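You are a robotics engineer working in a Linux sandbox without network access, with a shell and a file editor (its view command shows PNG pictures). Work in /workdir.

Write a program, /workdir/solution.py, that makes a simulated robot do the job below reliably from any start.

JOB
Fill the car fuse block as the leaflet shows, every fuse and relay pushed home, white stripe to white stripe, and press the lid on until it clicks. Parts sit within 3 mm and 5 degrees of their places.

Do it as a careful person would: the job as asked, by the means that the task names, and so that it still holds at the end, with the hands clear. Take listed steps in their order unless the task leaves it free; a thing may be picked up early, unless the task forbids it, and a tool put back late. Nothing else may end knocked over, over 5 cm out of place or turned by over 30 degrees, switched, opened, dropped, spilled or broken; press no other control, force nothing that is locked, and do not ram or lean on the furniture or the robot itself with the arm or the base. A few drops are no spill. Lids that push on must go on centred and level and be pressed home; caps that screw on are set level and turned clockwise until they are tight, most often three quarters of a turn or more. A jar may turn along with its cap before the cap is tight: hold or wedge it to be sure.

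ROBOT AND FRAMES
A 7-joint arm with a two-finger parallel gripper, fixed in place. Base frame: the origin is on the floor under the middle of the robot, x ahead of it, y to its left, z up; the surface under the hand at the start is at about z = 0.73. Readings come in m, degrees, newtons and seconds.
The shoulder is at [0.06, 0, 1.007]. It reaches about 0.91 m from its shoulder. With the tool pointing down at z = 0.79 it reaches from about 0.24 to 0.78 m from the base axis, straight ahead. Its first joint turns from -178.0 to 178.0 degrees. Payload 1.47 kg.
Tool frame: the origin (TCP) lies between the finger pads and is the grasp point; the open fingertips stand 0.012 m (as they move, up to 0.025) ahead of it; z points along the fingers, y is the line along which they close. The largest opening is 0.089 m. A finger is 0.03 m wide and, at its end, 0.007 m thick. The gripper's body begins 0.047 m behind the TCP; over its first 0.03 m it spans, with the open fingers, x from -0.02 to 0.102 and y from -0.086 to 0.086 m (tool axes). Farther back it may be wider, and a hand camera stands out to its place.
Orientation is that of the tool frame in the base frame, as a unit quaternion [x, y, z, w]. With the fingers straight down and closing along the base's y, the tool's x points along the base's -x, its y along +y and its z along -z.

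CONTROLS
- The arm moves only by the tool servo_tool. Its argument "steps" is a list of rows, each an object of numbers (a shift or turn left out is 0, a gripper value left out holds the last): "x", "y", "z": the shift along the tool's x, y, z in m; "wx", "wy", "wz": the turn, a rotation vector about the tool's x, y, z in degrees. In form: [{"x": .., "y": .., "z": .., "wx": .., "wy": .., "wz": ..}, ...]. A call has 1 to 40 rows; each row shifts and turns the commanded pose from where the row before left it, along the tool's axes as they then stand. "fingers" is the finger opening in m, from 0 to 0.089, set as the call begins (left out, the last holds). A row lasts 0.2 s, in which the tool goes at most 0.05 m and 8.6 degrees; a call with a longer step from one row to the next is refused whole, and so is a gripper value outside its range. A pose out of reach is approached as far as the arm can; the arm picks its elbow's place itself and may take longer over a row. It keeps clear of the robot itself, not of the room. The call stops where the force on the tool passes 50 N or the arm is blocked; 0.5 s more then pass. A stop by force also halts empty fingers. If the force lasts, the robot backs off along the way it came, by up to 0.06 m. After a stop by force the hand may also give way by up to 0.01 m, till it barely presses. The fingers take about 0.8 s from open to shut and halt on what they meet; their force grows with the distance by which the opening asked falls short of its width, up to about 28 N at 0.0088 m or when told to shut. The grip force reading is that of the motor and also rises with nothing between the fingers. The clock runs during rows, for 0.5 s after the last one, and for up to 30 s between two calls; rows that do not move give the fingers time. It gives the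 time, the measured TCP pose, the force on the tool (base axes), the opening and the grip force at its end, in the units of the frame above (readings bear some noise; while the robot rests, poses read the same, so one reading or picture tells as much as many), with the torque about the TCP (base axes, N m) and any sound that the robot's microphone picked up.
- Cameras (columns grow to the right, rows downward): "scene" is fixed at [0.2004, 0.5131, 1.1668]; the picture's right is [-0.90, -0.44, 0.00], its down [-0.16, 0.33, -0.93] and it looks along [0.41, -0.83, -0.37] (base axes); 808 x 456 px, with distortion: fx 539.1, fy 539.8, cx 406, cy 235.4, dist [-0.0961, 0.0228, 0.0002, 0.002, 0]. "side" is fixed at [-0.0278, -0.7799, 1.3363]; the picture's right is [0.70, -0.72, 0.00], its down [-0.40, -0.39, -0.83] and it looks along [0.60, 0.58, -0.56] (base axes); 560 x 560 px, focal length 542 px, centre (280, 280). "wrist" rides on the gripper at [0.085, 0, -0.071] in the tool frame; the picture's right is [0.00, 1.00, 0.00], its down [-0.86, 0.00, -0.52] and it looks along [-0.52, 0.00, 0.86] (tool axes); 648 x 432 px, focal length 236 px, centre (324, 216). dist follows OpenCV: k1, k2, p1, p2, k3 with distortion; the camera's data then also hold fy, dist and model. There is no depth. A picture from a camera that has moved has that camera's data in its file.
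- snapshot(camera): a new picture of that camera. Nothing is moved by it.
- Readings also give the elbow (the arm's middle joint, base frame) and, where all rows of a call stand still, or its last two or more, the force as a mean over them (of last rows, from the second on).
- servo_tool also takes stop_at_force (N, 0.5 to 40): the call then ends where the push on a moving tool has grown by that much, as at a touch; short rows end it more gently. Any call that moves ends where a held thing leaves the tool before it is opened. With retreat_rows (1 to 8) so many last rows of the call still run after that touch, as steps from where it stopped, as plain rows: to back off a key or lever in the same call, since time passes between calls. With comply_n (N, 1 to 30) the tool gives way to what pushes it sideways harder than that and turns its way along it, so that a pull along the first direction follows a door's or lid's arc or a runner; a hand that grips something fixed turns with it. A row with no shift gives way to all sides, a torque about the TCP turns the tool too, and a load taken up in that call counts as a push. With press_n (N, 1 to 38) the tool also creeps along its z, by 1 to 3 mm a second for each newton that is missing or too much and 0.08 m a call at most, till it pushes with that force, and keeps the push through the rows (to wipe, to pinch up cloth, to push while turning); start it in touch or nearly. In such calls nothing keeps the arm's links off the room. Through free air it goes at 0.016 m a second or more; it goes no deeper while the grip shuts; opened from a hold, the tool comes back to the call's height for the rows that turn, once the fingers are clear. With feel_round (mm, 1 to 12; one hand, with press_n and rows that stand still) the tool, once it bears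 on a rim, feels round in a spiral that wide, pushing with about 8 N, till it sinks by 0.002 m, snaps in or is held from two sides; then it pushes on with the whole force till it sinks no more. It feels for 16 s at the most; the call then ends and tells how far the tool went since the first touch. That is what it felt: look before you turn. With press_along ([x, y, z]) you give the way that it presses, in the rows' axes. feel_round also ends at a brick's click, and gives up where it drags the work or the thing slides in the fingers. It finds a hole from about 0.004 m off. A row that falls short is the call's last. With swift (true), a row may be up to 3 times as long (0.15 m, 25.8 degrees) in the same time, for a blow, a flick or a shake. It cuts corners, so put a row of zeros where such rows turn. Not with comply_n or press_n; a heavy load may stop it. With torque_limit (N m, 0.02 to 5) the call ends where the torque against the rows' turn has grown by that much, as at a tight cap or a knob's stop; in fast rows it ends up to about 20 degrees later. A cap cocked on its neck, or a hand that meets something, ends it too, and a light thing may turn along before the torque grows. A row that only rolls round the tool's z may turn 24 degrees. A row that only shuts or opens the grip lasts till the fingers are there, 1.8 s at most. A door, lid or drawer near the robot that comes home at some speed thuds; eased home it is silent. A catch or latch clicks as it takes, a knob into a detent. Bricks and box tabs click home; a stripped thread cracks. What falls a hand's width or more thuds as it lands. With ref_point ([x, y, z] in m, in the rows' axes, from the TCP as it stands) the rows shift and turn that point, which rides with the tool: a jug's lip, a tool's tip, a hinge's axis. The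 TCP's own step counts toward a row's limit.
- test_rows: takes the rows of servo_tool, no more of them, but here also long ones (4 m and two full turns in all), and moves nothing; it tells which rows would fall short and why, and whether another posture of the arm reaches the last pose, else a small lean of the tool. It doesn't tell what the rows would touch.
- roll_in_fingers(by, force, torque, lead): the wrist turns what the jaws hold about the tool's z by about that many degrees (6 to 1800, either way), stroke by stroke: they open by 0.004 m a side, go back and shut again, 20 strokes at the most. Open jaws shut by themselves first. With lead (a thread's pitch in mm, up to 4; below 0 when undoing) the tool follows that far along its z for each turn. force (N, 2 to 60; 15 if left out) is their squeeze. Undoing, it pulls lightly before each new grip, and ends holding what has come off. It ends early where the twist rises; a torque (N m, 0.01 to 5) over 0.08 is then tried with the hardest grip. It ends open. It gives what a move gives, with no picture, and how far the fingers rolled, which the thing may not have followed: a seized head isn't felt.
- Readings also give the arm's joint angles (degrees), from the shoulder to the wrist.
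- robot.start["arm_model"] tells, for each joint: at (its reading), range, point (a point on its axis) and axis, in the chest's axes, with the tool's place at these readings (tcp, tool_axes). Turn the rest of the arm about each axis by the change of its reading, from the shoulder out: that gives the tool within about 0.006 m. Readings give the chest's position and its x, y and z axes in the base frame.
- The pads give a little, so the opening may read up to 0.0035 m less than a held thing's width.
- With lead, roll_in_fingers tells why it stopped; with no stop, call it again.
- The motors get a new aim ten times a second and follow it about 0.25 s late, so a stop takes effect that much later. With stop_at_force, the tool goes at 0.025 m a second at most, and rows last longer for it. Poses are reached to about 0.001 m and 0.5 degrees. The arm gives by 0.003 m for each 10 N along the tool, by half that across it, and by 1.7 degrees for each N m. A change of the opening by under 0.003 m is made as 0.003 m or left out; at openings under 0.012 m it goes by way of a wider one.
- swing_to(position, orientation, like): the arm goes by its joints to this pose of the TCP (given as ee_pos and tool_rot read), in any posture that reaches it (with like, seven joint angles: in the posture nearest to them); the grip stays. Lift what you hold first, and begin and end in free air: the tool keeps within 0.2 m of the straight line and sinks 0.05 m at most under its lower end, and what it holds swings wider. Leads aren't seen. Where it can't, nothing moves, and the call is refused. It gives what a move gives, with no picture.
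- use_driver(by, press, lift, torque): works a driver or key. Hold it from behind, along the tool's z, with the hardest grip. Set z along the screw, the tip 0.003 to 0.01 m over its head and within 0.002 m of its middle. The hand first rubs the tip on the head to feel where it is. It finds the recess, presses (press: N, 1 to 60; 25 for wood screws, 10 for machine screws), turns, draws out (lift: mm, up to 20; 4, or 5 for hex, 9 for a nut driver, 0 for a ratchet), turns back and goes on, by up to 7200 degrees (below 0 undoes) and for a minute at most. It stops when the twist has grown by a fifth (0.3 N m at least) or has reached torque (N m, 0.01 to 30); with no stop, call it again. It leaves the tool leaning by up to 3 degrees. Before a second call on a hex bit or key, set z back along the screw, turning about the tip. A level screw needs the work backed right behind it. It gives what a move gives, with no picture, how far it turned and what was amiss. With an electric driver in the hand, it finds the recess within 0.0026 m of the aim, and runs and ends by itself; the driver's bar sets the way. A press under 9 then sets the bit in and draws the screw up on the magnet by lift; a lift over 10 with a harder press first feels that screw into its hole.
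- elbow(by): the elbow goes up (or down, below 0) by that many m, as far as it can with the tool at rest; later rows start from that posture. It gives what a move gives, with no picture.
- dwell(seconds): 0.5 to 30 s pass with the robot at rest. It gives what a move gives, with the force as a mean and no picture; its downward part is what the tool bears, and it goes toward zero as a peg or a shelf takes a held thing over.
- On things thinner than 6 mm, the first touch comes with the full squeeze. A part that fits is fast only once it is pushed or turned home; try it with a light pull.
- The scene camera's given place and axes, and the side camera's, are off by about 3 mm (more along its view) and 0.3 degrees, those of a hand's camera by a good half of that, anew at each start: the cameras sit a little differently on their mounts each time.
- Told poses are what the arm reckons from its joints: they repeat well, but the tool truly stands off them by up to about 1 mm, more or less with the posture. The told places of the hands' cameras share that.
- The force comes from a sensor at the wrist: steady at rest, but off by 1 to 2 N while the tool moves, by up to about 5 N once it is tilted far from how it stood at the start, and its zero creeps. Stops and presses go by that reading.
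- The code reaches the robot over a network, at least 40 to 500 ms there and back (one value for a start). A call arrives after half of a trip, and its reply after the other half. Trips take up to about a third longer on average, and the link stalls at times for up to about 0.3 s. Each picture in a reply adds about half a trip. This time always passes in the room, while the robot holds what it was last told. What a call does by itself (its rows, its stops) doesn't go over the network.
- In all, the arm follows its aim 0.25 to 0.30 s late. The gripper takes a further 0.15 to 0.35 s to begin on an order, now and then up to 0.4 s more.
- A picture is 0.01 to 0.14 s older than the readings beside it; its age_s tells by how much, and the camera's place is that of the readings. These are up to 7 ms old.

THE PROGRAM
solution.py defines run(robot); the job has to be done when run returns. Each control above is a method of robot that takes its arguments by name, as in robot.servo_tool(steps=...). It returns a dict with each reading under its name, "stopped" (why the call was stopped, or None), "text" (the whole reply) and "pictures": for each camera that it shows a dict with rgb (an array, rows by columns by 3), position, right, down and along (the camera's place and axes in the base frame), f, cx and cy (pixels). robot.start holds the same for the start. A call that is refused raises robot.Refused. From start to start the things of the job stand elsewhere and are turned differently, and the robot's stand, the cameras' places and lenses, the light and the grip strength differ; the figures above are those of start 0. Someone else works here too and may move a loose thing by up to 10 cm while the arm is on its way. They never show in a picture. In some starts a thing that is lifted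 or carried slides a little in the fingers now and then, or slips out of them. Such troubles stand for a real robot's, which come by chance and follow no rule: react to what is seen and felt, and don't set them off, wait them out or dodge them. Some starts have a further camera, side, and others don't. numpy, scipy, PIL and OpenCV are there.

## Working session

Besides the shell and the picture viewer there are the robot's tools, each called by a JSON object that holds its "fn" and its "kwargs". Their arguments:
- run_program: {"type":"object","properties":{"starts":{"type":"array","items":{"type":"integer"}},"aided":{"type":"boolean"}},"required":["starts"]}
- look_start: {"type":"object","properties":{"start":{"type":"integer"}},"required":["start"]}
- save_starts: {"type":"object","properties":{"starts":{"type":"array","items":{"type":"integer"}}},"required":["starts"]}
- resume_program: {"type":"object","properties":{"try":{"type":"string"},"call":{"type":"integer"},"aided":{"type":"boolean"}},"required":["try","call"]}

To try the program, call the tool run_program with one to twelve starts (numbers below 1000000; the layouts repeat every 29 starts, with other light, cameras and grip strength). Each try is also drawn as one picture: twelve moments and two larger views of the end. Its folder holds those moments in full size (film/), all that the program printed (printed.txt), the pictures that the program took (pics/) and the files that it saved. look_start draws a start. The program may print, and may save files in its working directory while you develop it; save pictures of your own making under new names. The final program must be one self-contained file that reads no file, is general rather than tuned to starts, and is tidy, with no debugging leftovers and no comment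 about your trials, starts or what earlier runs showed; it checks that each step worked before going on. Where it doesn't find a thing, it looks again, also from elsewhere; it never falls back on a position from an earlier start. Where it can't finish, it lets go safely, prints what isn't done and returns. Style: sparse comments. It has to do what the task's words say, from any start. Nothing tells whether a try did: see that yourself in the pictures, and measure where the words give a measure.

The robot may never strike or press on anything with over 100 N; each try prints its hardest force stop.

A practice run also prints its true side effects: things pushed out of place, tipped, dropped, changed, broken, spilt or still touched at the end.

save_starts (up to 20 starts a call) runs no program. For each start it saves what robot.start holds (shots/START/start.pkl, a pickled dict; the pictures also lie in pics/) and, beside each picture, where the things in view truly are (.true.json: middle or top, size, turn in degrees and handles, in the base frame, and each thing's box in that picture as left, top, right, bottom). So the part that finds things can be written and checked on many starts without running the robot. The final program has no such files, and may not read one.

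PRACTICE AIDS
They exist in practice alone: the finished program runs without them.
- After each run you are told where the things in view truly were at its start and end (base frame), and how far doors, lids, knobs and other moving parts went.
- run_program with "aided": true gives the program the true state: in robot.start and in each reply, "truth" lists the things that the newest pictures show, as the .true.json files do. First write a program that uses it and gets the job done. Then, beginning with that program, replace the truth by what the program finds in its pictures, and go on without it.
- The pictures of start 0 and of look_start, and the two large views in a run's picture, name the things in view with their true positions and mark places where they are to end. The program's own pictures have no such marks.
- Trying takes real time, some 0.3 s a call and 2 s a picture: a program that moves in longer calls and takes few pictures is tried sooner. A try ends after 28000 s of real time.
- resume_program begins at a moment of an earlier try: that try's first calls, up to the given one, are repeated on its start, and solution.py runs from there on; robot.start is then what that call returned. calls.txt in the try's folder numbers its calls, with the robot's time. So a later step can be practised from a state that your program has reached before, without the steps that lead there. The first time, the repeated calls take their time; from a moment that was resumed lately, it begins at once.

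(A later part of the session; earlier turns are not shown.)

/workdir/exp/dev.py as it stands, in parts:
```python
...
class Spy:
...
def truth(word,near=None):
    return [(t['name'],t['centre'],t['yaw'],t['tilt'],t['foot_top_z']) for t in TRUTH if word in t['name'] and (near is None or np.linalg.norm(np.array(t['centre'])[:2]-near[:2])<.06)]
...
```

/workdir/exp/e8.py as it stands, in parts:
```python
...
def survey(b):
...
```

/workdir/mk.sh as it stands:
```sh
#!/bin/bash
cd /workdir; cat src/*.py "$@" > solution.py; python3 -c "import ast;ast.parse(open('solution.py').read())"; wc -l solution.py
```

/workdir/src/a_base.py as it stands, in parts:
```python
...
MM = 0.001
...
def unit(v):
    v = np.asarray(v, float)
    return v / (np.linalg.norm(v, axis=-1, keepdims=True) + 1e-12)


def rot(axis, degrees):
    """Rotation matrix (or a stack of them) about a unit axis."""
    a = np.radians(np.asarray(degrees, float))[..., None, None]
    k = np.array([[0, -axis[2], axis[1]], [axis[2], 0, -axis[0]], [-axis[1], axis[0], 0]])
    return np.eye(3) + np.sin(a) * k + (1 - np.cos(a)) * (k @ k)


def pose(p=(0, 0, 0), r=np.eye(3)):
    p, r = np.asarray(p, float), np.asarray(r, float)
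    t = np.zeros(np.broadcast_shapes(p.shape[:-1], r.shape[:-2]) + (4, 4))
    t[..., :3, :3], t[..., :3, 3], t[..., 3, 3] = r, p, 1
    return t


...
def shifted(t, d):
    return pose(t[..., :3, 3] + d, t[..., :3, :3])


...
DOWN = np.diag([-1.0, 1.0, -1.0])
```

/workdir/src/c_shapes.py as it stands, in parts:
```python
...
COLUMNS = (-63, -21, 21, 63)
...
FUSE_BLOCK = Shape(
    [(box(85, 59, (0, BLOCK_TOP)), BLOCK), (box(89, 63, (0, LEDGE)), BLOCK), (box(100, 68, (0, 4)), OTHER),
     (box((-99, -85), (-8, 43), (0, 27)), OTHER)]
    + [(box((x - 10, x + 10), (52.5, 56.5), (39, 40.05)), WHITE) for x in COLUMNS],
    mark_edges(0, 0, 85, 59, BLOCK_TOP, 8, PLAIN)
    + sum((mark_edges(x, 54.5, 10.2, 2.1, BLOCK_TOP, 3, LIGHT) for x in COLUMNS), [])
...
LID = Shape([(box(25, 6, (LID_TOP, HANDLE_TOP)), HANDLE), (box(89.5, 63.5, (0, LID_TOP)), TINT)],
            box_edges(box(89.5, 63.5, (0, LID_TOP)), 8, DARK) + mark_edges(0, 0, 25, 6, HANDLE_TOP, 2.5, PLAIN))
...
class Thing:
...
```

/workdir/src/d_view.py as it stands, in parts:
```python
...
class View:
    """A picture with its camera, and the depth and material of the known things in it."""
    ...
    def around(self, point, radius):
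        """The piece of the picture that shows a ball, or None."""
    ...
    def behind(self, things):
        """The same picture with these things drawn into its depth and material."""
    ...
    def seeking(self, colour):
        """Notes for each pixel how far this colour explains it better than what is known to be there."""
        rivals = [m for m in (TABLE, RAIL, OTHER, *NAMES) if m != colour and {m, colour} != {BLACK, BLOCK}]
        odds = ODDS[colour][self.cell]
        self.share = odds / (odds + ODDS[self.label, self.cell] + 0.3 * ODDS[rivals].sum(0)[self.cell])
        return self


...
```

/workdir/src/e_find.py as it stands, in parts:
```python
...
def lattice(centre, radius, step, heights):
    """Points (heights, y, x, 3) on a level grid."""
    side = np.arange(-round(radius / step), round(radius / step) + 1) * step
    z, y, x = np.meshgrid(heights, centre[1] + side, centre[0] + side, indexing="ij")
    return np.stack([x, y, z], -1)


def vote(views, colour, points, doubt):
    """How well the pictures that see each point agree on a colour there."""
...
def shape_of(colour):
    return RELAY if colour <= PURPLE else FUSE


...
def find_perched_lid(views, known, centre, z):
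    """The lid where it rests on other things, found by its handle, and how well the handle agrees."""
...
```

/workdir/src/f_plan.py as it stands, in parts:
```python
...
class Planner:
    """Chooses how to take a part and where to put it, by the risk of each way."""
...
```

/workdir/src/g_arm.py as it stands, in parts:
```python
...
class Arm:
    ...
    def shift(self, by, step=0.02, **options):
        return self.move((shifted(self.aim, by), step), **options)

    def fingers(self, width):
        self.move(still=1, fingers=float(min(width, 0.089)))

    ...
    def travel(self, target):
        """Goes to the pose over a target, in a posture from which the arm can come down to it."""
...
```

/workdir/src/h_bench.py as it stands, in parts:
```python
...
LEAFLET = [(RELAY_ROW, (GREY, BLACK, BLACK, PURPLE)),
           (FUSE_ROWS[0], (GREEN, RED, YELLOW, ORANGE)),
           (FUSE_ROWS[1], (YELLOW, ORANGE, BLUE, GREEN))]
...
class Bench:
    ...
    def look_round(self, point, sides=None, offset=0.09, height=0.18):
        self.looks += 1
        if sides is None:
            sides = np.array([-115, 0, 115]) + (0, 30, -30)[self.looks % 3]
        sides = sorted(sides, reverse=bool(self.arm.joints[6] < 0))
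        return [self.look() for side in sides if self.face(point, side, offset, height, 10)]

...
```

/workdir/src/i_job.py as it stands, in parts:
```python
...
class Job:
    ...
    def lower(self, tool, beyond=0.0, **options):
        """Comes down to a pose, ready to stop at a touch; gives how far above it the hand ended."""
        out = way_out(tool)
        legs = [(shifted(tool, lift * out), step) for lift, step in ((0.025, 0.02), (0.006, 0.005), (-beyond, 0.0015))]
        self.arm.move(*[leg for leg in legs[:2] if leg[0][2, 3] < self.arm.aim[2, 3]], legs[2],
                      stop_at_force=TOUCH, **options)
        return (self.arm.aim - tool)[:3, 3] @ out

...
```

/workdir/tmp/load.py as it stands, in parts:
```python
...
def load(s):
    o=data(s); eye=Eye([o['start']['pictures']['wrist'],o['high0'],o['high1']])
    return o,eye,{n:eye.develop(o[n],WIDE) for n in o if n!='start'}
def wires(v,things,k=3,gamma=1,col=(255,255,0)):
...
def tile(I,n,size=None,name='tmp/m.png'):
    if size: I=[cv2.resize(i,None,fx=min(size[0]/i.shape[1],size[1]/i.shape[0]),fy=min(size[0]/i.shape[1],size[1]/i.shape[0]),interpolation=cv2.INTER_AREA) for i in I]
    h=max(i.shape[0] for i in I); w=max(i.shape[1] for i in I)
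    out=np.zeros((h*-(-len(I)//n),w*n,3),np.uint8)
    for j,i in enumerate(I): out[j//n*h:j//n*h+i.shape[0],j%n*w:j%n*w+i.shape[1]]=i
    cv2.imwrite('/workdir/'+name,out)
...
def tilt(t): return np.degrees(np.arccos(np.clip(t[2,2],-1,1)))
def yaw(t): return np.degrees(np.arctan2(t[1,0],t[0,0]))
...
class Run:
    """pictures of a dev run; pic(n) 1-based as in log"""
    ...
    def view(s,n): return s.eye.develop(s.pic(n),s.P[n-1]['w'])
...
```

{"fn": "resume_program", "kwargs": {"try": "029_start4", "call": 654, "aided": true}}

```text
start 4: the program ran to its end; ended at 1256 s after 64 calls; force stops 1, the hardest at 50 N; side effects: none; picture: runs/030_start4/film.png
truly, at the start (base frame, m): car fuse block middle [0.576, 0.209, 0.75], turned -128.0 degrees; green maxi fuse middle [0.506, 0.603, 0.734], turned -73.0 degrees; red maxi fuse middle [0.572, 0.366, 0.739], turned -37.0 degrees; yellow maxi fuse middle [0.51, 0.34, 0.743], turned 24.0 degrees; orange maxi fuse middle [0.664, 0.449, 0.734], turned -52.0 degrees; yellow maxi fuse middle [0.482, 0.282, 0.739], turned -129.0 degrees; orange maxi fuse middle [0.579, 0.544, 0.734], turned -59.0 degrees; blue maxi fuse middle [0.427, 0.334, 0.738], turned -23.0 degrees; green maxi fuse middle [0.629, 0.396, 0.734], turned -158.0 degrees; grey cube relay middle [0.39, 0.501, 0.744], turned -81.0 degrees; black cube relay middle [0.462, 0.554, 0.744], turned 143.0 degrees; black cube relay middle [0.336, 0.434, 0.744], turned 96.0 degrees; purple cube relay middle [0.495, 0.433, 0.753], turned 165.0 degrees; fuse block lid middle [0.77, 0.069, 0.758], turned -88.0 degrees
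truly, at the end (base frame, m): car fuse block middle [0.576, 0.209, 0.75], turned -128.0 degrees; green maxi fuse middle [0.61, 0.262, 0.775], turned -128.0 degrees; red maxi fuse middle [0.584, 0.229, 0.775], turned -128.0 degrees; yellow maxi fuse middle [0.584, 0.282, 0.775], turned -128.0 degrees; orange maxi fuse middle [0.558, 0.249, 0.775], turned 52.0 degrees; yellow maxi fuse middle [0.559, 0.196, 0.775], turned 52.0 degrees; orange maxi fuse middle [0.533, 0.162, 0.775], turned 52.0 degrees; blue maxi fuse middle [0.532, 0.216, 0.775], turned 52.0 degrees; green maxi fuse middle [0.507, 0.183, 0.775], turned -128.0 degrees; grey cube relay middle [0.643, 0.237, 0.777], turned 52.0 degrees; black cube relay middle [0.617, 0.204, 0.777], turned 52.0 degrees; black cube relay middle [0.591, 0.171, 0.777], turned 52.0 degrees; purple cube relay middle [0.565, 0.137, 0.777], turned 52.0 degrees; fuse block lid middle [0.648, 0.16, 0.787], turned -129.0 degrees; fuse and relay board middle [0.497, 0.427, 0.742], turned -45.0 degrees
HALTED {'the block, board or lid is not to be seen': 4}
```

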